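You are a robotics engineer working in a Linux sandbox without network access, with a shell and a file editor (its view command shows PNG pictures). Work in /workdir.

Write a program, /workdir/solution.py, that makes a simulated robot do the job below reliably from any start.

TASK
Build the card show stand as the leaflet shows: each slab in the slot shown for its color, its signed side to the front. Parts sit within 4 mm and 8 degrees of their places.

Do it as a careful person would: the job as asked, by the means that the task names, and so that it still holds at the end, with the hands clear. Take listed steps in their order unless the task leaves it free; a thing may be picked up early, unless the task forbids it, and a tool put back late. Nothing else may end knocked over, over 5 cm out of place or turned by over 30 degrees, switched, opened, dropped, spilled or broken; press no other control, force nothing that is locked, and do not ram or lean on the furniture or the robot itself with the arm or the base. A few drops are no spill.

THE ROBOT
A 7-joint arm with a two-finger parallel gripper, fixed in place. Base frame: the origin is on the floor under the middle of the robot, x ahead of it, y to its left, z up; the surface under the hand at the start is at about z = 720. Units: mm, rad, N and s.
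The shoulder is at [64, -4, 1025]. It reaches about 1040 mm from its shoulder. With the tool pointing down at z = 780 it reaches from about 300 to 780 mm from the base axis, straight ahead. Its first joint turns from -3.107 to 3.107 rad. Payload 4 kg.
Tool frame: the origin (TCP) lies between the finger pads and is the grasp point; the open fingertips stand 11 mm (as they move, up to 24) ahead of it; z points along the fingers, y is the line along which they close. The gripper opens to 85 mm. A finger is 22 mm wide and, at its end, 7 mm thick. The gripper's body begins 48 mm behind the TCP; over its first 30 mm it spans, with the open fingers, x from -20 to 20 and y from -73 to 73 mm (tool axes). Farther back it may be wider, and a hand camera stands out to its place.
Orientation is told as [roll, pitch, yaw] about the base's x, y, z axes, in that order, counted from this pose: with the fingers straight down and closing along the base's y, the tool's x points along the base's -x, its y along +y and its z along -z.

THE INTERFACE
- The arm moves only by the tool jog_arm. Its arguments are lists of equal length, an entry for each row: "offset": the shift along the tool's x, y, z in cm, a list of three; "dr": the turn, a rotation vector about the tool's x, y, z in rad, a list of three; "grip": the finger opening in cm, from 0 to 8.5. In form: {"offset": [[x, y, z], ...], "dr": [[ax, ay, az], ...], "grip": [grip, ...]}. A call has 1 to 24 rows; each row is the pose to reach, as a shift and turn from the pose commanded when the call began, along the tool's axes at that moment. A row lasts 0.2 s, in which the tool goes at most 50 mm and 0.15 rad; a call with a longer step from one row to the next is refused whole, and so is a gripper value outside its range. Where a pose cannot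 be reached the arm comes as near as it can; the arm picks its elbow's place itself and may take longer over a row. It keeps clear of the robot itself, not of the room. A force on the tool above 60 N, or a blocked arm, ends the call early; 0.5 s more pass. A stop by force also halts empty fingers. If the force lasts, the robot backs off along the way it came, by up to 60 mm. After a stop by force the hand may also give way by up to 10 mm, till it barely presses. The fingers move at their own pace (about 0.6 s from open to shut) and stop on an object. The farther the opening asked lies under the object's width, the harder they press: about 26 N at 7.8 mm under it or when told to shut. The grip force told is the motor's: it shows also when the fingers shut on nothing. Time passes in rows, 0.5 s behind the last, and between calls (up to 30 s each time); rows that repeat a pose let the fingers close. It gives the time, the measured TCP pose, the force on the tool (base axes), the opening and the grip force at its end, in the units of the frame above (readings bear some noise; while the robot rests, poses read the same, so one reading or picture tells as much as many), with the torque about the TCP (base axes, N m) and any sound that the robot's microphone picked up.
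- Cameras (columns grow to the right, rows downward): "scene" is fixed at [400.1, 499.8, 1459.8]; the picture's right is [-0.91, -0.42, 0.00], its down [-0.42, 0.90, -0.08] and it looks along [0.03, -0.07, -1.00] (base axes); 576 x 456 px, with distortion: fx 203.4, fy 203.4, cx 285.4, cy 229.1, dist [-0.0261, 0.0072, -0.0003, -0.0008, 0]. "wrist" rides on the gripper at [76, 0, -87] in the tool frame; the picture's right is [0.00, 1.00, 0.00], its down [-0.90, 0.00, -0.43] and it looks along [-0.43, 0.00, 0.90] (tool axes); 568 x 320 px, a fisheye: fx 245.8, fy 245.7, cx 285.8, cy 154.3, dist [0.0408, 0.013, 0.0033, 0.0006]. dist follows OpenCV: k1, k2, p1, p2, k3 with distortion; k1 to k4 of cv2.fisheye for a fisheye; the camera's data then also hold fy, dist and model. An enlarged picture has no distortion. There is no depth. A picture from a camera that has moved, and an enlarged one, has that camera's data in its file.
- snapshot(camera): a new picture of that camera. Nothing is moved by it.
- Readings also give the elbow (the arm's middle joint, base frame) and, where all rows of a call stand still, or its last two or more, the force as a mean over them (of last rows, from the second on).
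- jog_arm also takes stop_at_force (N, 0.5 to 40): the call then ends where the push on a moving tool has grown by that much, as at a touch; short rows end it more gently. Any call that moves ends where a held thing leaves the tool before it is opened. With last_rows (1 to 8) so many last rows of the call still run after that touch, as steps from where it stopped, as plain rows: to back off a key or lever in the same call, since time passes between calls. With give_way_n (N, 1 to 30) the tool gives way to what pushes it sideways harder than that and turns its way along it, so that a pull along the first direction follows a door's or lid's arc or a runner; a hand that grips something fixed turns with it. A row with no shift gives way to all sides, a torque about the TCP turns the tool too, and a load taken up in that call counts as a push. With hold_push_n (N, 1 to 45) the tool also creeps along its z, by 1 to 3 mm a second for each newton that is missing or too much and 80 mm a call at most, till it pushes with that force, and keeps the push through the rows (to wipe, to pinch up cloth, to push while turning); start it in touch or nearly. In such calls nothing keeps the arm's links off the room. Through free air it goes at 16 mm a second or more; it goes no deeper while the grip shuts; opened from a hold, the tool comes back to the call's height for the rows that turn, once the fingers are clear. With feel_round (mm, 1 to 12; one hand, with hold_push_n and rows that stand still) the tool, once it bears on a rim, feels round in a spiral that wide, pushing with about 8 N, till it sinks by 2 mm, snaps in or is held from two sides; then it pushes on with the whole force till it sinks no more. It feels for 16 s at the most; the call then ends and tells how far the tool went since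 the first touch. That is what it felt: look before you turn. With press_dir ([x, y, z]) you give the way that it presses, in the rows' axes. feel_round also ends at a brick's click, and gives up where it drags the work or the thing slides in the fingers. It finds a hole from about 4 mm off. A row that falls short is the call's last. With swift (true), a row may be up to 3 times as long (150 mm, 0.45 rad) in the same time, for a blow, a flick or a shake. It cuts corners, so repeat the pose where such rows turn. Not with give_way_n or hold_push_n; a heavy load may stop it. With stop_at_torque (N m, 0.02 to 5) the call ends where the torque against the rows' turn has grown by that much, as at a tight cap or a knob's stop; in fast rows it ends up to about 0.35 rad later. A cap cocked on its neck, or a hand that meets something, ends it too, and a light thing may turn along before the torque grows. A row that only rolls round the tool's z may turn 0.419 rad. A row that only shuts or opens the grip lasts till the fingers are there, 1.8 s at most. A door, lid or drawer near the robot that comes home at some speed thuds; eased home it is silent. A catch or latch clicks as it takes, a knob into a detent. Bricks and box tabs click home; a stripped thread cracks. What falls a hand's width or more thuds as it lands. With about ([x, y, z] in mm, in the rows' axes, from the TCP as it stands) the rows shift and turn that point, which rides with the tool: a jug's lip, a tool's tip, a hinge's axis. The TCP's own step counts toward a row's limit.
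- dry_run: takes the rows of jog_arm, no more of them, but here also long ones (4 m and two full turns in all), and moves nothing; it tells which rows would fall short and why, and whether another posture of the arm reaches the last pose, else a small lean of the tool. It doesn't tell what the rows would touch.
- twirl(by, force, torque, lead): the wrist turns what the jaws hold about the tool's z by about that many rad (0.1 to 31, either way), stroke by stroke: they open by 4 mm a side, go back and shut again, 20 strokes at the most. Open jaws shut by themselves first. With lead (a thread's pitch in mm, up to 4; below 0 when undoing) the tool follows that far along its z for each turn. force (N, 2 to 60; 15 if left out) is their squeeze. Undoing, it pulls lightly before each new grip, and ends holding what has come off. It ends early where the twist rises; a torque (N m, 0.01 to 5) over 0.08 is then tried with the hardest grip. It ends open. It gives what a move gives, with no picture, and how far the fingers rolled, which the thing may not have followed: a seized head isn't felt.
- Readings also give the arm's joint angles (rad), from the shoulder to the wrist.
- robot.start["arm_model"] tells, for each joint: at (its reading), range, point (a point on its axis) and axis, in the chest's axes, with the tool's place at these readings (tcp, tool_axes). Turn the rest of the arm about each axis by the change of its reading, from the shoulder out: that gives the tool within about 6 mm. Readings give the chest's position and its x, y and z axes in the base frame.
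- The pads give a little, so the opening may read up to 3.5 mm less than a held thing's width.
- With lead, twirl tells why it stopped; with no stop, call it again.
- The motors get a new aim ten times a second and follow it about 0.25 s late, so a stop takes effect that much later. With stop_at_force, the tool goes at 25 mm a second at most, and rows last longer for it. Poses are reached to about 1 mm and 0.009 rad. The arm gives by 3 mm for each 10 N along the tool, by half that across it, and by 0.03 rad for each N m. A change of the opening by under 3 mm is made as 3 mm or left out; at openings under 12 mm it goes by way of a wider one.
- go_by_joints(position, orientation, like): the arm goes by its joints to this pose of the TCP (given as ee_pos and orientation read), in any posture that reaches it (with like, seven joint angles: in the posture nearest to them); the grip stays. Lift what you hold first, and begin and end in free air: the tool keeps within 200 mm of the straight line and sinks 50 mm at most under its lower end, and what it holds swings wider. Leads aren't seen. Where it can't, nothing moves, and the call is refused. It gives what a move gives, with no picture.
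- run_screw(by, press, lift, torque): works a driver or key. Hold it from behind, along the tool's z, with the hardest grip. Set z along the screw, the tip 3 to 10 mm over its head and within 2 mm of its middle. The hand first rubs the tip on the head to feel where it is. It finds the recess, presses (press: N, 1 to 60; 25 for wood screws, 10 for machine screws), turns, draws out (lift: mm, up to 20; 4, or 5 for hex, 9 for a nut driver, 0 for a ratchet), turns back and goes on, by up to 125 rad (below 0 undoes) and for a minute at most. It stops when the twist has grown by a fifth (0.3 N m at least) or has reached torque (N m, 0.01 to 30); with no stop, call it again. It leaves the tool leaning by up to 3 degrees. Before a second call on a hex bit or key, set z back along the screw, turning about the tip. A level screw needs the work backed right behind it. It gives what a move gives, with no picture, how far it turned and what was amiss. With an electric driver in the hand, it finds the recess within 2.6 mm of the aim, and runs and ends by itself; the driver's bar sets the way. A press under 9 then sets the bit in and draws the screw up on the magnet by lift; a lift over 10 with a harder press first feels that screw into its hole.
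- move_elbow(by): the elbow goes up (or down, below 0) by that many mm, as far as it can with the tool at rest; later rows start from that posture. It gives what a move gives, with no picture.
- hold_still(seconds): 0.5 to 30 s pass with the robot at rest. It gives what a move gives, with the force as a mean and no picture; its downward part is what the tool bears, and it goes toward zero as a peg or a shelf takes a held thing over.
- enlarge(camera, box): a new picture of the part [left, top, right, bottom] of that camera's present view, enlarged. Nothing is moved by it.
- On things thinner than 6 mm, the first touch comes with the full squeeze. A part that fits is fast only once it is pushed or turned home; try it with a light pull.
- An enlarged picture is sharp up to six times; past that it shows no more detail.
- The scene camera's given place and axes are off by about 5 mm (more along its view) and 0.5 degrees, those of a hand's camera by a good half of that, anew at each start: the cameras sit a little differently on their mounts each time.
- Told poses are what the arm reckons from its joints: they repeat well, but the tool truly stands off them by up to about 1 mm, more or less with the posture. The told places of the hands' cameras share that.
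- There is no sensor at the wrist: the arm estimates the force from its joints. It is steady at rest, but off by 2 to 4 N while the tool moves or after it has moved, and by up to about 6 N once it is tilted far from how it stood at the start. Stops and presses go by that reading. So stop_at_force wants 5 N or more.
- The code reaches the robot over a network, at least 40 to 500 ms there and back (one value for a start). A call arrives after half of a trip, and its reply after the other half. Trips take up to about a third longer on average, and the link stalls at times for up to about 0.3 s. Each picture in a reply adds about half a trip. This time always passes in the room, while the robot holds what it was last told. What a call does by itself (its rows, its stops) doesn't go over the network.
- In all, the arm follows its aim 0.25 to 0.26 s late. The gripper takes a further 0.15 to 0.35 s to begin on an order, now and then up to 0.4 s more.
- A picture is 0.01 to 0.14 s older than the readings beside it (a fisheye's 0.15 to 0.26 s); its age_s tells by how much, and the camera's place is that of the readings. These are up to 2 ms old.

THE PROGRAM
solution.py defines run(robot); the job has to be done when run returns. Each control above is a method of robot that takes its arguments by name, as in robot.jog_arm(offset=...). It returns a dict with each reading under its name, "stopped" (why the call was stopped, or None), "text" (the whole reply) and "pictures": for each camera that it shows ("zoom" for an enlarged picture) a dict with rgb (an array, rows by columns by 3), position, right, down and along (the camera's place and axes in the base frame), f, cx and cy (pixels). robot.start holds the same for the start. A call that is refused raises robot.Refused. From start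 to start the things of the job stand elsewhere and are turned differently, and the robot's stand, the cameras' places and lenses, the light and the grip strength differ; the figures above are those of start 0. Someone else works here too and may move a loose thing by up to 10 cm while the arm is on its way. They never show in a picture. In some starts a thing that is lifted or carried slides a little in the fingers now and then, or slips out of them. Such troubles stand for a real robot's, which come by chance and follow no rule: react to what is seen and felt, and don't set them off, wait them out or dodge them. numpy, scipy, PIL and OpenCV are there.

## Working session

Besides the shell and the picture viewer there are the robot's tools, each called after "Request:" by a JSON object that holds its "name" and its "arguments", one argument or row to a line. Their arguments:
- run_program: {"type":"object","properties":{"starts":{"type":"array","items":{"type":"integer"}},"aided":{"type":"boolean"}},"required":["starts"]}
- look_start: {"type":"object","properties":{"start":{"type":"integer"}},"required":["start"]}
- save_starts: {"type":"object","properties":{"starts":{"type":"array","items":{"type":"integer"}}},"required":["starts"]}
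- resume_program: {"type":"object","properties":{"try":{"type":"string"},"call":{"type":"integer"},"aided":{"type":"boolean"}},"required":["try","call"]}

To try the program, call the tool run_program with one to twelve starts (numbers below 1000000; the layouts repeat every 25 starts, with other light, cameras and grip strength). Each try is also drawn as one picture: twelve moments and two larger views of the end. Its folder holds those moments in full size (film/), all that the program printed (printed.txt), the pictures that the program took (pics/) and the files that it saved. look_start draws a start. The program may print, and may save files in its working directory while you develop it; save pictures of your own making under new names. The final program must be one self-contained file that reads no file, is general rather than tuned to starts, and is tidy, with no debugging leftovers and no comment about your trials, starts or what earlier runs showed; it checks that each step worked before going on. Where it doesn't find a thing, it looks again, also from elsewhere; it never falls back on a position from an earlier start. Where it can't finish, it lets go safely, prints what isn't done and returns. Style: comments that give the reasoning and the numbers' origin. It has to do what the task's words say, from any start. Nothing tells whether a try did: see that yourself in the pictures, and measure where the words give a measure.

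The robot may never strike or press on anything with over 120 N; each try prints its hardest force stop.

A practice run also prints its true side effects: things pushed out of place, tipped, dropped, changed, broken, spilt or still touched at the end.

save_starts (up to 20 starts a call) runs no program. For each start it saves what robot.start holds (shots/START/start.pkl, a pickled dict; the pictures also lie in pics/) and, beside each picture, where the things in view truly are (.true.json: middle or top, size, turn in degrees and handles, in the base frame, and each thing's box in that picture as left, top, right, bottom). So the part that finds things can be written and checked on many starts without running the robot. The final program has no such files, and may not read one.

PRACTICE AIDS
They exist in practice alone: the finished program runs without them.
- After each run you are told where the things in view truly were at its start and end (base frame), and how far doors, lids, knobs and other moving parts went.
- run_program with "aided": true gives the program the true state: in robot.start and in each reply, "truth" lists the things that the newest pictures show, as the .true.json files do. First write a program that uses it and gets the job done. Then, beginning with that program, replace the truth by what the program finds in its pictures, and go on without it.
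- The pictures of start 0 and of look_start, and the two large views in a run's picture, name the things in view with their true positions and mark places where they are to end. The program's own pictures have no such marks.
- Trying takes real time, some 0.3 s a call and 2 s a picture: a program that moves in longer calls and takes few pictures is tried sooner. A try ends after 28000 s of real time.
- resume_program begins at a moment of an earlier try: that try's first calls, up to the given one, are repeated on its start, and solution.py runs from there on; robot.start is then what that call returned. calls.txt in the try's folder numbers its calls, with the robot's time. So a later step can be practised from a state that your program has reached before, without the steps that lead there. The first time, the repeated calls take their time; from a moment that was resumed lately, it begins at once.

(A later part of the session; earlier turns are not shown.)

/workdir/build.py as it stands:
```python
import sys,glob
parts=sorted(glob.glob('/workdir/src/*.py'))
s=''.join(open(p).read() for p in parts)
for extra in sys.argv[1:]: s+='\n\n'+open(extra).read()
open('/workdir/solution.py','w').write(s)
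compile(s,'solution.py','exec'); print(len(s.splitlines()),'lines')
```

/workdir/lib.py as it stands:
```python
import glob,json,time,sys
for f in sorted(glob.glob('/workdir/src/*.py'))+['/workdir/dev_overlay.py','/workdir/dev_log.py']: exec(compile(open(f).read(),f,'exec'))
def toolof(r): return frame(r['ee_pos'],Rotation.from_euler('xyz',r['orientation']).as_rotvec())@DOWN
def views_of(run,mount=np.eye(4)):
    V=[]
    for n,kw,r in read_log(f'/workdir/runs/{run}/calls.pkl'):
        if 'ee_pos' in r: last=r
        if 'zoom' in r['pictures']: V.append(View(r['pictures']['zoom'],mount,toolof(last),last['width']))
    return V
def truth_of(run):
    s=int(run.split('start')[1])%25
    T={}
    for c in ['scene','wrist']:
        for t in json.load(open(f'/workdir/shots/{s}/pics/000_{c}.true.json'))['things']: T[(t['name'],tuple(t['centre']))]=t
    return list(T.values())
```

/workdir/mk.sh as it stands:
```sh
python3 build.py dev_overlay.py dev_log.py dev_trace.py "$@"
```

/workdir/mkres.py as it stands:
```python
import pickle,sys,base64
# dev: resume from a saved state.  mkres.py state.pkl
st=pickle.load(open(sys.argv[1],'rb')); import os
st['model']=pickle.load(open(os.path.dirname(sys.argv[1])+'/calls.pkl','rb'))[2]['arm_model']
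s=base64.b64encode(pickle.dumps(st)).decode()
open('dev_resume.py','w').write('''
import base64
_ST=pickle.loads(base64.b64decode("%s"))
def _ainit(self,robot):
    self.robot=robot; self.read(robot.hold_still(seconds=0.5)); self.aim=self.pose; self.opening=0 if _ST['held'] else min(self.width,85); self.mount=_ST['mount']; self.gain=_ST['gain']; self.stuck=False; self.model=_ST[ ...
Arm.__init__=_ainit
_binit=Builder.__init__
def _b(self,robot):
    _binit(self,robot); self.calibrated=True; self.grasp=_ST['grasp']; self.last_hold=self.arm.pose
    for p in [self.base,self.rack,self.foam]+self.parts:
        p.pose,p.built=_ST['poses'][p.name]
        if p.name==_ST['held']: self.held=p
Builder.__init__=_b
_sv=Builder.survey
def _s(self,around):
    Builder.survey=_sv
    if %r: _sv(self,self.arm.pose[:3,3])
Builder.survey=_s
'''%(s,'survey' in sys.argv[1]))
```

Request:
{"name": "resume_program", "arguments": {
  "try": "036_start209",
  "call": 442,
  "aided": true
}}

```text
start 209: the program ran to its end; ended at 748 s after 37 calls; force stops 0; side effects: none; picture: runs/037_start209/film.png
truly, at the start (base frame, mm): display base middle [439.0, 334.0, 732.0], turned -61.0 degrees; short post middle [278.0, 600.0, 766.0], turned -49.0 degrees; short post middle [239.0, 646.0, 766.0], turned -49.0 degrees; slotted rail middle [158.0, 537.0, 751.0], turned -49.0 degrees; tall post middle [317.0, 555.0, 799.0], turned -49.0 degrees; tall post middle [200.0, 691.0, 799.0], turned -49.0 degrees; slotted rail middle [209.0, 581.0, 751.0], turned -49.0 degrees; autograph slab middle [666.0, 11.0, 794.0], turned -65.0 degrees; autograph slab middle [682.0, 133.0, 794.0], turned 115.0 degrees; autograph slab middle [607.0, -16.0, 794.0], turned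 115.0 degrees; autograph slab middle [725.0, 39.0, 794.0], turned -65.0 degrees; autograph slab middle [564.0, 79.0, 794.0], turned -65.0 degrees; autograph slab middle [623.0, 106.0, 794.0], turned -65.0 degrees; foam block middle [209.0, 580.0, 730.0], turned -49.0 degrees
truly, at the end (base frame, mm): display base middle [439.0, 334.0, 732.0], turned -61.0 degrees; short post middle [388.0, 423.0, 770.0], turned 29.0 degrees; short post middle [489.0, 244.0, 770.0], turned -61.0 degrees; slotted rail middle [489.0, 362.0, 870.0], turned 119.0 degrees; tall post middle [439.0, 452.0, 803.0], turned -61.0 degrees; tall post middle [540.0, 272.0, 803.0], turned -151.0 degrees; slotted rail middle [439.0, 334.0, 805.0], turned 119.0 degrees; autograph slab middle [367.0, 344.0, 797.0], turned -61.0 degrees; autograph slab middle [410.0, 267.0, 797.0], turned -61.0 degrees; autograph slab middle [418.0, 372.0, 869.0], turned -61.0 degrees; autograph slab middle [460.0, 296.0, 869.0], turned -61.0 degrees; autograph slab middle [467.0, 401.0, 934.0], turned -61.0 degrees; autograph slab middle [510.0, 325.0, 934.0], turned -61.0 degrees
The stand is built.
  748 #37 done, real 62 s, cpu 11 s
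```

```bash
cd /workdir; python3 mkres.py runs/036_start203/state_638_pick.pkl; sh mk.sh dev_resume.py
```

```text
2687 lines
```

Request:
{"name": "resume_program", "arguments": {
  "try": "036_start203",
  "call": 638,
  "aided": true
}}

```text
start 203: the program ran to its end; ended at 3093 s after 1174 calls; force stops 0; side effects: none; picture: runs/038_start203/film.png
truly, at the start (base frame, mm): display base middle [411.0, 347.0, 732.0], turned -159.0 degrees; short post middle [274.0, 612.0, 766.0], turned -48.0 degrees; short post middle [234.0, 657.0, 766.0], turned -48.0 degrees; slotted rail middle [155.0, 546.0, 751.0], turned -48.0 degrees; tall post middle [314.0, 568.0, 799.0], turned -48.0 degrees; tall post middle [194.0, 702.0, 799.0], turned -48.0 degrees; slotted rail middle [205.0, 591.0, 751.0], turned -48.0 degrees; autograph slab middle [683.0, 0.0, 794.0], turned -53.0 degrees; autograph slab middle [672.0, 122.0, 794.0], turned 127.0 degrees; autograph slab middle [632.0, -40.0, 794.0], turned 127.0 degrees; autograph slab middle [735.0, 39.0, 794.0], turned -53.0 degrees; autograph slab middle [568.0, 43.0, 794.0], turned -53.0 degrees; autograph slab middle [620.0, 82.0, 794.0], turned -53.0 degrees; foam block middle [205.0, 591.0, 730.0], turned -48.0 degrees
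truly, at the end (base frame, mm): display base middle [411.0, 347.0, 732.0], turned -159.0 degrees; short post middle [507.0, 384.0, 770.0], turned 111.0 degrees; short post middle [314.0, 309.0, 770.0], turned 111.0 degrees; slotted rail middle [431.0, 293.0, 870.0], turned 21.0 degrees; tall post middle [527.0, 330.0, 803.0], turned 111.0 degrees; tall post middle [336.0, 256.0, 803.0], turned 111.0 degrees; slotted rail middle [411.0, 346.0, 805.0], turned -159.0 degrees; autograph slab middle [686.0, 1.0, 794.0], turned 128.0 degrees; autograph slab middle [349.0, 385.0, 797.0], turned -159.0 degrees; autograph slab middle [450.0, 366.0, 869.0], turned -159.0 degrees; autograph slab middle [370.0, 330.0, 869.0], turned -159.0 degrees; autograph slab middle [473.0, 309.0, 934.0], turned -159.0 degrees; autograph slab middle [391.0, 277.0, 934.0], turned -159.0 degrees; foam block middle [205.0, 591.0, 730.0], turned -48.0 degrees
 1090 #1   no grip red slab cpu 20
 1132 #7 TROUBLE in pick the red slab could not be gripped where it was  w 0.0 F [-0.1, 0.3, 1.8] 
Trying again: the red slab could not be gripped where it was.
 1742 #378 TROUBLE in insert the red slab does not go in sre:0.88 bwa:0.80 w 6.5 F [-0.5, -0.4, -1.8] 
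Trying again: the red slab does not go in.
 1829 #451 TROUBLE in insert the red slab does not go in sre:0.85 bwa:0.84 w 6.5 F [0.4, -0.4, 0.1] 
Trying again: the red slab does not go in.
 1914 #502 TROUBLE in see_loose the red slab is not where it was sre:0.56 w 26.8 F [-0.6, -2.1, -0.2] 
Trying again: the red slab is not where it was.
 2274 #695 TROUBLE in insert the red slab does not go in sre:1.00 tpa:1.00 w 6.5 F [-1.7, 1.1, 0.3] 
Trying again: the red slab does not go in.
 2353 #770 TROUBLE in insert the red slab does not go in sre:1.00 tpa:1.00 w 6.5 F [-1.6, 0.6, 1.1] 
Trying again: the red slab does not go in.
 2428 #841 TROUBLE in insert the red slab does not go in sre:1.00 tpa:1.00 w 6.5 F [-3.6, 0.8, 1.9] 
Trying again: the red slab does not go in.
 2511 #919 TROUBLE in insert the red slab does not go in sre:1.00 tpa:1.00 w 6.5 F [-2.7, 1.5, 1.7] 
Trying again: the red slab does not go in.
 2801 #1050 TROUBLE in see_loose the yellow slab is not where it was sye:0.44 w 26.8 F [-0.9, -1.1, 1.5] 
Trying again: the yellow slab is not where it was.
Not done: red slab
 3093 #1174 done, real 2725 s, cpu 682 s
```

```bash
cd /workdir; grep -v "see_joint\|cut short\|hunt \|see_loose" runs/038_start203/trace.txt | cut -c1-190 | head -90
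```

```text
 1090 #1   no grip red slab cpu 20
 1090 #2   can_go True every row is in reach [ 0.45  0.52 -0.92  1.56  0.58  1.32  1.28]
 1132 #7 push red slab to [414.2 401.  805.5] F [-0.1  0.3  1.8]  cpu 20
 1132 #7 TROUBLE in pick the red slab could not be gripped where it was  w 0.0 F [-0.1, 0.3, 1.8] 
 1155 #28 check_parts lost: red slab  cpu 5
 1155 #28 find_standing lost: red slab  cpu 3
 1238 #56   elbow 1303.0 1327.9 1344 [ 0.  -0.2 -0.1] [0 1 0] [ 0.1  0.3 -0.9] [5 4 6] None
 1242 #60 find_fallen res:300,343,782/114/90  cpu 67
 1242 #60 survey rat:651,41,734/127/0 fot:205,591,730/132/0 res:300,343,782/114/90 yes:672,122,795/128/0  cpu 77
 1242 #60   plan red slab open 26 [ 0.  0. 65.] [array([ 0.,  0., 28.])] down 0.91 cpu 14
 1287 #68   plan red slab open 26 [ 0.  0. 65.] [array([ 0.,  0., 28.])] down 0.91 cpu 12
 1323 #88 pick red slab w 6.5 at [-18.   0. 124.] tool z [ 1.    0.   -0.01] q [317.49   0.51  -2.58  -0.95]  cpu 27
 1352 #98 carry to foam! roll 0.00/0.00 depth 0.0 down 1.00 q [627.47   1.12   1.38   0.01] j [0.72 1.23 1.76]  cpu 5
 1356 #102 insert True off [-0.4 -0.2 -0.2] F [-0.5 -0.8  5.3]   cpu 1
 1360 #104   plan red slab open 26 [ 0.  0. 65.] [array([ 0.,  0., 28.])] down 0.83 cpu 7
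 1391 #124 pick red slab w 6.5 at [14.  0. 68.] tool z [ 0.83  0.   -0.56] q [653.3    1.36   0.99   0.56]  cpu 7
 1412 #131 carry to rack! roll 0.00/0.00 depth 22.0 down 0.56 q [444.31   0.92  -2.64   1.53] j [ 0.91  0.28 -2.15]  cpu 4
 1421 #140 insert False off [ 0.5  0.8 20.6] F [-4.8 -3.7 10.1]   cpu 1
 1430 #147 carry to rack! roll 0.00/0.00 depth 22.0 down 0.56 q [444.94   0.92  -2.61   1.54] j [ 0.41  0.64 -2.56]  cpu 1
 1490 #202 insert False off [ 3.4  0.4 27.3] F [-2.3  1.6  0.3]   cpu 4
 1496 #207 carry to rack! roll 0.00/0.00 depth 22.0 down 0.56 q [447.67   0.93  -2.6    1.52] j [ 0.42  0.65 -2.54]  cpu 1
 1548 #252 insert False off [-1.6 -0.1 27.5] F [-0.6  2.5  1.1]   cpu 4
 1556 #260 carry to rack! roll 0.00/0.00 depth 22.0 down 0.56 q [445.27   0.93  -2.58   1.51] j [ 0.43  0.64 -2.51]  cpu 1
 1564 #266 insert True off [1.2 0.  9.8] F [-2.   0.4  3.3] stopped in row 11: t  cpu 0
 1569 #269   plan red slab open 26 [ 0.  0. 65.] [array([-0.02, -0.01, 28.  ])] down 1.00 cpu 12
 1592 #276   plan red slab open 26 [ 0.  0. 65.] [array([-0.02, -0.01, 28.  ])] down 1.00 cpu 11
 1607 #281   plan red slab open 26 [ 0.  0. 65.] [array([-0.01, -0.  , 28.  ])] down 1.00 cpu 11
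 1622 #286   plan red slab open 26 [ 0.  0. 65.] [array([-0.03, -0.01, 28.  ])] down 1.00 cpu 10
 1654 #306 pick red slab w 6.5 at [  0.   0. 100.] tool z [ 0.  0. -1.] q [556.75   1.02   2.19   0.  ]  cpu 47
 1669 #313 carry to stand roll 0.11/0.17 depth 11.2 down 0.99 q [602.8    1.18  -0.59   0.1 ] j [-0.4   1.23 -0.79]  cpu 2
 1742 #378 TROUBLE in insert the red slab does not go in sre:0.88 bwa:0.80 w 6.5 F [-0.5, -0.4, -1.8] 
 1751 #385 carry to stand roll 0.11/0.17 depth 11.2 down 0.99 q [604.02   1.19  -0.59   0.1 ] j [-0.37  1.24 -0.77]  cpu 1
 1829 #451 TROUBLE in insert the red slab does not go in sre:0.85 bwa:0.84 w 6.5 F [0.4, -0.4, 0.1] 
 1848 #462 carry to rack! roll 0.00/0.00 depth 22.0 down 1.00 q [696.16   1.44   2.17   0.  ] j [-0.59  1.49  1.98]  cpu 2
 1865 #477 insert False off [16.2 -2.3 32.1] F [-0.1  0.6 -1.2]   cpu 2
 1880 #483 carry to rack! roll 0.00/0.00 depth 22.0 down 1.00 q [687.44   1.36  -1.02   0.09] j [-0.17  1.37 -1.08]  cpu 2
 1880 #484 insert False off [-1.4  0.7 20. ] F [-1.6 -0.2  0.5]   cpu 0
 1887 #489 carry to rack! roll 0.00/0.00 depth 22.0 down 1.00 q [691.9    1.4   -1.02   0.09] j [-0.19  1.41 -1.08]  cpu 1
 1896 #495 insert True off [ 0.8 -0.6  0.3] F [ 0.3 -0.1  0.9]   cpu 1
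 1900 #498   plan red slab open 26 [ 0.  0. 65.] [array([-0.  , -0.02, 28.  ])] down 1.00 cpu 12
 1941 #526 check_parts lost: red slab, yellow slab  cpu 6
 1941 #526 find_standing lost: red slab, yellow slab  cpu 7
 2003 #546 find_fallen res:743,32,789/40/90  cpu 58
 2056 #562 find_fallen yes:628,187,782/-54/110  cpu 58
 2056 #562 survey rat:653,43,735/128/0 fot:205,591,730/132/0 res:743,32,789/40/90 yes:628,187,782/-54/110  cpu 131
 2056 #562   plan red slab open 26 [ 0.  0. 65.] [array([ 0.,  0., 28.])] down 1.00 cpu 9
 2116 #583 pick red slab w 6.5 at [-20.   0.  68.] tool z [-1.  0.  0.] q [690.68   1.32  -0.96   0.  ]  cpu 9
 2128 #589 carry to foam! roll 0.00/0.00 depth 0.0 down 1.00 q [614.09   1.01  -2.18  -0.  ] j [ 0.42  1.06 -1.92]  cpu 1
 2134 #595 insert True off [ 0.7 -0.5  0.6] F [-2.1 -0.4  0.8] stopped in row 5: th  cpu 0
 2136 #597   plan red slab open 26 [ 0.  0. 65.] [array([ 0.,  0., 28.])] down 0.83 cpu 23
 2180 #614 pick red slab w 6.5 at [-14.   0.  68.] tool z [-0.83  0.   -0.56] q [523.74   0.74  -1.19  -0.91]  cpu 23
 2202 #625 carry to rack! roll 0.00/0.00 depth 22.0 down 0.56 q [510.57   0.97  -2.43   1.39] j [ 0.65  0.56 -2.15]  cpu 6
 2274 #695 TROUBLE in insert the red slab does not go in sre:1.00 tpa:1.00 w 6.5 F [-1.7, 1.1, 0.3] 
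 2283 #702 carry to rack! roll 0.00/0.00 depth 22.0 down 0.56 q [512.18   0.97  -2.42   1.37] j [ 0.69  0.55 -2.09]  cpu 0
 2353 #770 TROUBLE in insert the red slab does not go in sre:1.00 tpa:1.00 w 6.5 F [-1.6, 0.6, 1.1] 
 2362 #777 carry to rack! roll 0.00/0.00 depth 22.0 down 0.57 q [510.77   0.96  -2.42   1.38] j [ 0.73  0.51 -2.05]  cpu 0
 2428 #841 TROUBLE in insert the red slab does not go in sre:1.00 tpa:1.00 w 6.5 F [-3.6, 0.8, 1.9] 
 2439 #849 carry to rack! roll 0.00/0.00 depth 22.0 down 0.57 q [511.16   0.96  -2.41   1.38] j [ 0.49  0.65 -2.25]  cpu 0
 2511 #919 TROUBLE in insert the red slab does not go in sre:1.00 tpa:1.00 w 6.5 F [-2.7, 1.5, 1.7] 
 2536 #929 set_down at [245.6 546.1 833.6]  cpu 1
 2555 #949 check_parts lost: red slab  cpu 3
 2555 #949 find_standing lost: red slab  cpu 1
 2604 #965 find_fallen res:268,548,780/160/90  cpu 38
 2604 #965 survey rat:654,43,735/128/0 fot:205,591,730/132/0 res:268,548,780/160/90 yes:627,188,782/-54/110  cpu 44
 2604 #965   plan red slab open 26 [ 0.  0. 65.] [array([ 0.,  0., 28.])] down 0.83 cpu 31
 2657 #985 pick red slab w 6.5 at [-13.   0.  69.] tool z [-0.83  0.   -0.56] q [548.44   0.93   1.08   0.79]  cpu 31
 2671 #991 carry to rack! roll 0.00/0.00 depth 22.0 down 0.57 q [510.31   0.95  -2.42   1.38] j [ 0.19  0.83 -2.37]  cpu 1
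 2677 #995 insert True off [-0.3  0.1  0.4] F [-1.9  1.   2.9]   cpu 0
 2684 #998   plan yellow slab open 26 [ 0.  0. 65.] [array([ 0.,  0., 28.])] down 1.00 cpu 17
 2722 #1014 pick yellow slab w 6.5 at [18.  0. 76.] tool z [0.94 0.   0.34] q [605.83   1.02  -1.25   0.  ]  cpu 18
 2767 #1038 carry to foam! roll 0.00/0.00 depth 0.0 down 0.93 q [611.21   1.05  -1.28  -0.43] j [-0.55  1.01 -1.62]  cpu 12
 2774 #1044 insert True off [ 6.7  0.1 -0. ] F [ 1.3 -0.7 -0.7]   cpu 1
 2777 #1046   plan yellow slab open 26 [ 0.  0. 65.] [array([ 0.,  0., 28.])] down 0.83 cpu 20
 2830 #1074 check_parts lost: yellow slab  cpu 5
 2830 #1074 find_standing lost: yellow slab  cpu 2
 2952 #1110 find_fallen yes:182,599,780/156/90  cpu 84
 2952 #1110 survey rat:654,43,735/128/0 fot:205,591,730/132/0 res:686,1,795/128/0 yes:182,599,780/156/90  cpu 93
 2952 #1110   plan yellow slab open 26 [ 0.  0. 65.] [array([ 0.,  0., 28.])] down 0.83 cpu 15
 3011 #1131 pick yellow slab w 6.5 at [ 4.  0. 68.] tool z [ 0.82  0.   -0.57] q [658.81   1.4   -2.14   0.56]  cpu 16
 3027 #1137 carry to rack! roll 0.00/0.00 depth 22.0 down 0.57 q [573.94   1.02   0.91   1.24] j [0.02 1.01 0.92]  cpu 3
 3034 #1141 insert True off [-0.1 -0.   0.5] F [-1.2  1.7  3.6]   cpu 0
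 3041 #1144   plan yellow slab open 26 [ 0.  0. 65.] [array([ 0.01, -0.09, 28.  ])] down 1.00 cpu 8
 3068 #1160 pick yellow slab w 6.5 at [  0.   0. 100.] tool z [-0.  0. -1.] q [697.43   1.43   2.16  -0.  ]  cpu 8
 3081 #1166 carry to stand roll 0.11/0.17 depth 11.2 down 0.99 q [531.26   1.03  -0.7    0.11] j [-0.21  1.05 -0.82]  cpu 1
 3085 #1169 insert True off [-0.8 -0.3  0.8] F [0.2 1.9 3.9]   cpu 0
 3090 #1173 see_built yellow slab [-0.   0.2  0.1] [ 4 -2 -8] sye:0.96 cpu 1
 3093 #1174 done, real 2725 s, cpu 682 s
```

View /workdir/runs/038_start203/film.png

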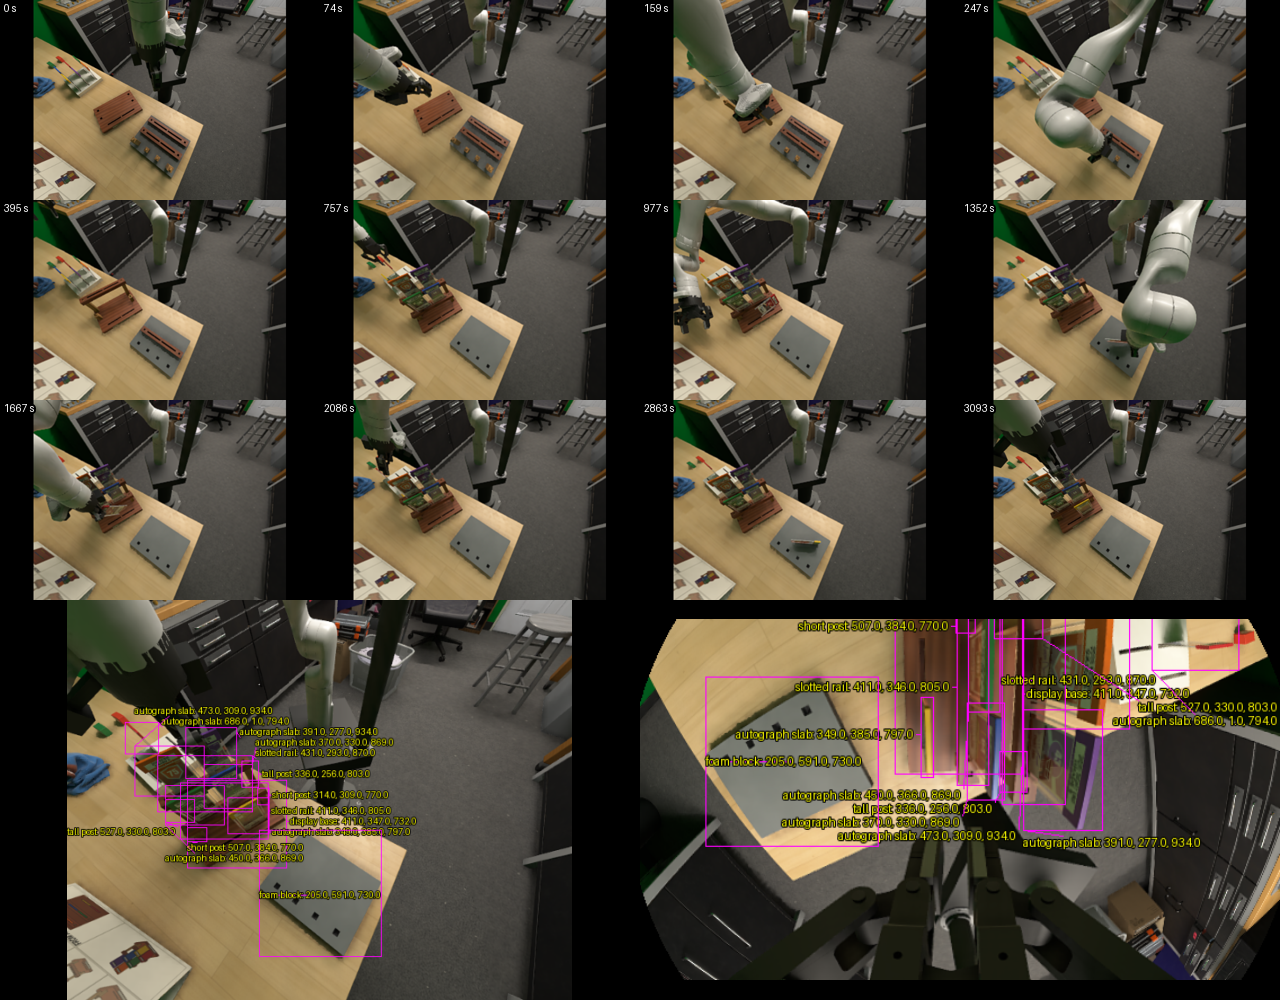

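```bash
cd /workdir; cat t55.py; awk '{n=substr($2,2)+0} n>=286 && n<=380' runs/038_start203/trace.txt | cut -c1-190; python3 t55.py runs/038_start203 300 380 autograph | cut -c1-200 | awk 'NR%3==1'
```

```text
exec(open('/workdir/lib.py').read())
L=read_log(sys.argv[1]+'/calls.pkl')
for k in range(int(sys.argv[2]),int(sys.argv[3])):
    name,kw,rep=L[k]
    T=rep.get('truth')
    if 'ee_pos' in rep: tool=toolof(rep)
    if not T or 'ee_pos' not in rep: continue
    T=T['things'] if isinstance(T,dict) else T
    for t in T:
        c=put(inv(tool),np.array(t['centre'],float))
        if sys.argv[4] in t['name'] and norm(c)<100: print(k,name,np.round(rep['ee_pos']),np.round(rep['orientation'],2),np.round(c,1),t['size'],t.get('turn'), {k:v for k,v in t.items() if k not in ('name','centre','size','turn','box')})
 1622 #286   plan red slab open 26 [ 0.  0. 65.] [array([-0.03, -0.01, 28.  ])] down 1.00 cpu 10
 1634 #290 see_loose red slab [-3.2 -0.2  0.4] [ 1  0 -2] sre:1.00 cpu 0
 1642 #296 see_loose red slab [-0.4  0.4  0.1] [ 0  0 12] sre:0.86 cpu 1
 1654 #306 pick red slab w 6.5 at [  0.   0. 100.] tool z [ 0.  0. -1.] q [556.75   1.02   2.19   0.  ]  cpu 47
 1663 #311 see_joint held [-0.   0.  -0.1] [ 0  0 -1] stand [-0.2 -0.2  0.1] [ 2 -1  0] sre:0.83 bwa:0.91 cpu 1
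 1669 #313 carry to stand roll 0.11/0.17 depth 11.2 down 0.99 q [602.8    1.18  -0.59   0.1 ] j [-0.4   1.23 -0.79]  cpu 2
 1669 #314 see_joint held [ 0.  -0.1  0. ] [0 0 0] stand [-0.4 -0.4  0.6] [-1  1 -5] sre:0.79 bwa:0.82 cpu 1
 1674 #317   cut short stopped in row 5: the force on the tool changed by as much a F [0.1 0.2 1.7] w 6.5 [  0.2   1.2 -10.9] [-1 -8  2] []
 1675 #319 see_joint held [ 0.1  0.  -0.4] [ 0  0 -1] stand [ 0.  -0.1  0.2] [0 0 1] sre:0.83 bwa:0.80 cpu 0
 1681 #324   cut short stopped in row 5: the force on the tool changed by as much a F [-0.8 -1.4  2.5] w 6.5 [  0.2   0.5 -10.8] [ 0 -4  4] []
 1682 #326 see_joint held [ 0.  -0.1  0.1] [0 0 0] stand [0.  0.1 0.1] [0 0 0] sre:0.76 bwa:0.78 cpu 0
 1689 #331   cut short stopped in row 5: the force on the tool changed by as much a F [-1.6  0.5  1.5] w 6.5 [ -0.    0.5 -10.2] [ 0 -6  4] []
 1690 #333 see_joint held [ 0.  -0.   0.1] [0 0 0] stand [-0.1 -0.1  0.1] [0 0 1] sre:0.79 bwa:0.83 cpu 1
 1697 #338   cut short stopped in row 6: the force on the tool changed by as much a F [-0.9 -0.9  0.3] w 6.5 [ -0.6   0.1 -10.3] [ 0 -4  5] []
 1698 #340 see_joint held [-0.1  0.1 -0.1] [ 0  0 -1] stand [-0.2 -0.3  0.1] [0 0 0] sre:0.82 bwa:0.83 cpu 0
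 1704 #345   cut short stopped in row 5: the force on the tool changed by as much a F [-1.  -0.1  2.2] w 6.5 [  0.5   1.1 -10.2] [-1 -4  6] []
 1705 #347 see_joint held [ 0.  -0.  -0.1] [0 0 0] stand [ 0.1  0.2 -0. ] [ 0 -1  0] sre:0.78 bwa:0.80 cpu 0
 1712 #352   cut short stopped in row 7: the force on the tool changed by as much a F [-0.4  0.   1.5] w 6.5 [ -0.    0.7 -10.2] [ 0 -4  5] []
 1713 #354 see_joint held [-0.   0.  -0.1] [ 0  0 -1] stand [ 0.  -0.1  0.1] [0 0 0] sre:0.78 bwa:0.82 cpu 0
 1718 #358   cut short stopped in row 6: the force on the tool changed by as much a F [-1.1  0.1  1.8] w 6.5 [-0.8  0.2 -9.3] [-1 -6  7] []
 1720 #360 see_joint held [ 0.1  0.1 -1.2] [0 0 0] stand [-0.1 -0.2 -0.1] [0 0 0] sre:0.83 bwa:0.82 cpu 1
 1727 #365   cut short stopped in row 6: the force on the tool changed by as much a F [ 0.6 -0.4  2.2] w 6.5 [ 0.7  0.8 -8.9] [-1 -4  7] []
 1728 #367 see_joint held [0.  0.3 0.3] [ 1  0 -2] stand [0.  0.2 0. ] [ 0  0 -1] sre:0.82 bwa:0.82 cpu 0
 1732 #370   cut short stopped in row 6: the force on the tool changed by as much a F [0.  0.4 1.1] w 6.5 [-0.1  1.  -8.6] [-2 -7  7] []
 1734 #372 see_joint held [0.1 0.1 0.1] [ 1  0 -1] stand [ 0.1  0.5 -0.3] [1 0 3] sre:0.88 bwa:0.80 cpu 1
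 1740 #377   cut short stopped in row 6: the force on the tool changed by as much a F [-0.3 -0.5  1.1] w 6.5 [ 0.3  0.8 -8.1] [ 0 -2  3] []
 1742 #378 TROUBLE in insert the red slab does not go in sre:0.88 bwa:0.80 w 6.5 F [-0.5, -0.4, -1.8] 
300 jog_arm [593.  17. 865.] [ 0.   -0.   -0.91] [-33.9  -1.4  61.4] [80.0, 6.0, 136.0] None {'yaw': -52.0, 'tilt': 38, 'foot_top_z': [725.0, 882.0]}
303 jog_arm [592.  16. 852.] [ 0.   -0.   -0.91] [-34.   -0.6  47.6] [80.0, 6.0, 136.0] None {'yaw': -52.0, 'tilt': 38, 'foot_top_z': [725.0, 882.0]}
306 jog_arm [593.  16. 880.] [ 0.   -0.   -0.91] [-33.6  -0.3  47.9] [80.0, 6.0, 136.0] None {'yaw': -52.0, 'tilt': 38, 'foot_top_z': [753.0, 910.0]}
310 jog_arm [ 418.  422. 1164.] [ 0.08  0.07 -2.76] [-33.   -0.3  48.5] [80.0, 6.0, 136.0] None {'yaw': -162.0, 'tilt': 34, 'foot_top_z': [1034.0, 1192.0]}
313 jog_arm [425. 429. 878.] [ 0.11 -0.   -2.77] [-33.9   0.   48.6] [80.0, 6.0, 136.0] None {'yaw': -164.0, 'tilt': 38, 'foot_top_z': [752.0, 908.0]}
315 jog_arm [426. 430. 871.] [ 0.11 -0.   -2.78] [-0.4 68.3 10. ] [80.0, 6.0, 136.0] None {'yaw': -159.0, 'tilt': 3, 'foot_top_z': [801.0, 937.0]}
317 jog_arm [426. 430. 869.] [ 0.11 -0.01 -2.78] [-33.8  -0.5  48.6] [80.0, 6.0, 136.0] None {'yaw': -164.0, 'tilt': 39, 'foot_top_z': [743.0, 899.0]}
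318 jog_arm [425. 430. 879.] [ 0.11 -0.   -2.78] [ 0.  68.3 17.7] [80.0, 6.0, 136.0] None {'yaw': -159.0, 'tilt': 3, 'foot_top_z': [801.0, 937.0]}
321 jog_arm [426. 430. 872.] [ 0.11 -0.   -2.78] [-33.5  -0.4  48.6] [80.0, 6.0, 136.0] None {'yaw': -164.0, 'tilt': 38, 'foot_top_z': [746.0, 903.0]}
322 jog_arm [426. 430. 872.] [ 0.11 -0.   -2.78] [-0.2 68.4 11.1] [80.0, 6.0, 136.0] None {'yaw': -159.0, 'tilt': 3, 'foot_top_z': [801.0, 937.0]}
324 jog_arm [426. 430. 869.] [ 0.11 -0.   -2.78] [-34.   -0.   48.7] [80.0, 6.0, 136.0] None {'yaw': -164.0, 'tilt': 38, 'foot_top_z': [743.0, 899.0]}
325 jog_arm [425. 430. 879.] [ 0.11 -0.   -2.78] [ 0.8 68.  17.7] [80.0, 6.0, 136.0] None {'yaw': -159.0, 'tilt': 3, 'foot_top_z': [801.0, 937.0]}
328 jog_arm [425. 430. 872.] [ 0.11 -0.   -2.78] [-33.8  -0.   48.5] [80.0, 6.0, 136.0] None {'yaw': -164.0, 'tilt': 38, 'foot_top_z': [746.0, 902.0]}
329 jog_arm [425. 430. 872.] [ 0.11 -0.   -2.78] [ 0.7 68.9 11.2] [80.0, 6.0, 136.0] None {'yaw': -159.0, 'tilt': 3, 'foot_top_z': [801.0, 937.0]}
331 jog_arm [425. 430. 869.] [ 0.11 -0.01 -2.78] [-34.3   0.2  48.5] [80.0, 6.0, 136.0] None {'yaw': -164.0, 'tilt': 39, 'foot_top_z': [743.0, 899.0]}
332 jog_arm [425. 429. 880.] [ 0.11 -0.   -2.78] [ 0.8 67.4 18.6] [80.0, 6.0, 136.0] None {'yaw': -159.0, 'tilt': 3, 'foot_top_z': [801.0, 937.0]}
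335 jog_arm [427. 431. 872.] [ 0.11 -0.   -2.78] [-33.6  -0.2  47.9] [80.0, 6.0, 136.0] None {'yaw': -164.0, 'tilt': 38, 'foot_top_z': [747.0, 903.0]}
336 jog_arm [428. 430. 872.] [ 0.11 -0.   -2.78] [-2.  68.1 10.9] [80.0, 6.0, 136.0] None {'yaw': -159.0, 'tilt': 3, 'foot_top_z': [801.0, 937.0]}
338 jog_arm [427. 431. 869.] [ 0.11 -0.   -2.78] [-33.6  -0.   48.5] [80.0, 6.0, 136.0] None {'yaw': -164.0, 'tilt': 38, 'foot_top_z': [743.0, 899.0]}
339 jog_arm [428. 430. 880.] [ 0.11 -0.   -2.78] [-1.7 65.7 18.2] [80.0, 6.0, 136.0] None {'yaw': -159.0, 'tilt': 3, 'foot_top_z': [801.0, 937.0]}
342 jog_arm [426. 429. 873.] [ 0.11 -0.   -2.78] [-33.4   0.2  48.1] [80.0, 6.0, 136.0] None {'yaw': -164.0, 'tilt': 38, 'foot_top_z': [747.0, 903.0]}
343 jog_arm [427. 430. 872.] [ 0.11 -0.   -2.78] [-1.  67.5 11. ] [80.0, 6.0, 136.0] None {'yaw': -159.0, 'tilt': 3, 'foot_top_z': [801.0, 937.0]}
345 jog_arm [426. 430. 869.] [ 0.11 -0.   -2.78] [-33.4   0.1  48.8] [80.0, 6.0, 136.0] None {'yaw': -164.0, 'tilt': 38, 'foot_top_z': [743.0, 899.0]}
346 jog_arm [425. 430. 880.] [ 0.11 -0.   -2.78] [ 0.6 66.5 18.6] [80.0, 6.0, 136.0] None {'yaw': -159.0, 'tilt': 3, 'foot_top_z': [801.0, 937.0]}
349 jog_arm [425. 431. 872.] [ 0.11 -0.   -2.78] [-34.    0.   47.8] [80.0, 6.0, 136.0] None {'yaw': -164.0, 'tilt': 38, 'foot_top_z': [747.0, 903.0]}
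350 jog_arm [426. 431. 874.] [ 0.11 -0.   -2.78] [-1.  68.6 12.1] [80.0, 6.0, 136.0] None {'yaw': -159.0, 'tilt': 3, 'foot_top_z': [801.0, 937.0]}
352 jog_arm [426. 431. 869.] [ 0.11 -0.   -2.78] [-34.3  -0.   48.5] [80.0, 6.0, 136.0] None {'yaw': -164.0, 'tilt': 39, 'foot_top_z': [743.0, 899.0]}
353 jog_arm [426. 431. 880.] [ 0.11 -0.   -2.78] [-0.3 67.6 18.4] [80.0, 6.0, 136.0] None {'yaw': -159.0, 'tilt': 3, 'foot_top_z': [801.0, 937.0]}
356 jog_arm [424. 429. 872.] [ 0.11 -0.   -2.78] [-33.7   0.5  48.6] [80.0, 6.0, 136.0] None {'yaw': -164.0, 'tilt': 38, 'foot_top_z': [746.0, 903.0]}
357 jog_arm [424. 430. 873.] [ 0.11 -0.   -2.78] [ 2.1 67.8 11.8] [80.0, 6.0, 136.0] None {'yaw': -159.0, 'tilt': 3, 'foot_top_z': [801.0, 937.0]}
359 jog_arm [425. 430. 881.] [ 0.11 -0.   -2.78] [-34.    0.6  48.1] [80.0, 6.0, 136.0] None {'yaw': -164.0, 'tilt': 38, 'foot_top_z': [755.0, 911.0]}
361 jog_arm [428. 431. 873.] [ 0.11 -0.   -2.78] [-2.8 67.2 11.9] [80.0, 6.0, 136.0] None {'yaw': -159.0, 'tilt': 3, 'foot_top_z': [801.0, 937.0]}
363 jog_arm [428. 432. 874.] [ 0.11 -0.   -2.78] [-33.5   0.3  48. ] [80.0, 6.0, 136.0] None {'yaw': -164.0, 'tilt': 38, 'foot_top_z': [748.0, 905.0]}
364 jog_arm [429. 432. 873.] [ 0.11 -0.   -2.78] [-3.5 68.3 11.6] [80.0, 6.0, 136.0] None {'yaw': -159.0, 'tilt': 3, 'foot_top_z': [801.0, 937.0]}
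366 jog_arm [428. 432. 881.] [ 0.11 -0.   -2.78] [-33.5   0.2  48. ] [80.0, 6.0, 136.0] None {'yaw': -164.0, 'tilt': 38, 'foot_top_z': [755.0, 911.0]}
368 jog_arm [422. 428. 874.] [ 0.11 -0.   -2.78] [ 3.6 67.3 11.9] [80.0, 6.0, 136.0] None {'yaw': -159.0, 'tilt': 3, 'foot_top_z': [801.0, 937.0]}
370 jog_arm [423. 430. 869.] [ 0.11 -0.01 -2.78] [-33.7  -0.   48.5] [80.0, 6.0, 136.0] None {'yaw': -164.0, 'tilt': 39, 'foot_top_z': [743.0, 899.0]}
371 jog_arm [422. 430. 882.] [ 0.11 -0.   -2.77] [ 2.8 68.4 20.2] [80.0, 6.0, 136.0] None {'yaw': -159.0, 'tilt': 4, 'foot_top_z': [801.0, 937.0]}
374 jog_arm [429. 432. 873.] [ 0.11 -0.   -2.77] [-33.9   0.2  48.1] [80.0, 6.0, 136.0] None {'yaw': -164.0, 'tilt': 39, 'foot_top_z': [747.0, 903.0]}
375 jog_arm [430. 432. 874.] [ 0.11 -0.   -2.77] [-5.3 68.  12.1] [80.0, 6.0, 136.0] None {'yaw': -159.0, 'tilt': 4, 'foot_top_z': [801.0, 937.0]}
377 jog_arm [431. 432. 868.] [ 0.11 -0.   -2.77] [-33.8   0.   47.7] [80.0, 6.0, 136.0] None {'yaw': -164.0, 'tilt': 39, 'foot_top_z': [742.0, 899.0]}
378 jog_arm [429. 432. 881.] [ 0.11 -0.   -2.77] [-4.5 66.8 19.6] [80.0, 6.0, 136.0] None {'yaw': -159.0, 'tilt': 4, 'foot_top_z': [801.0, 937.0]}
```

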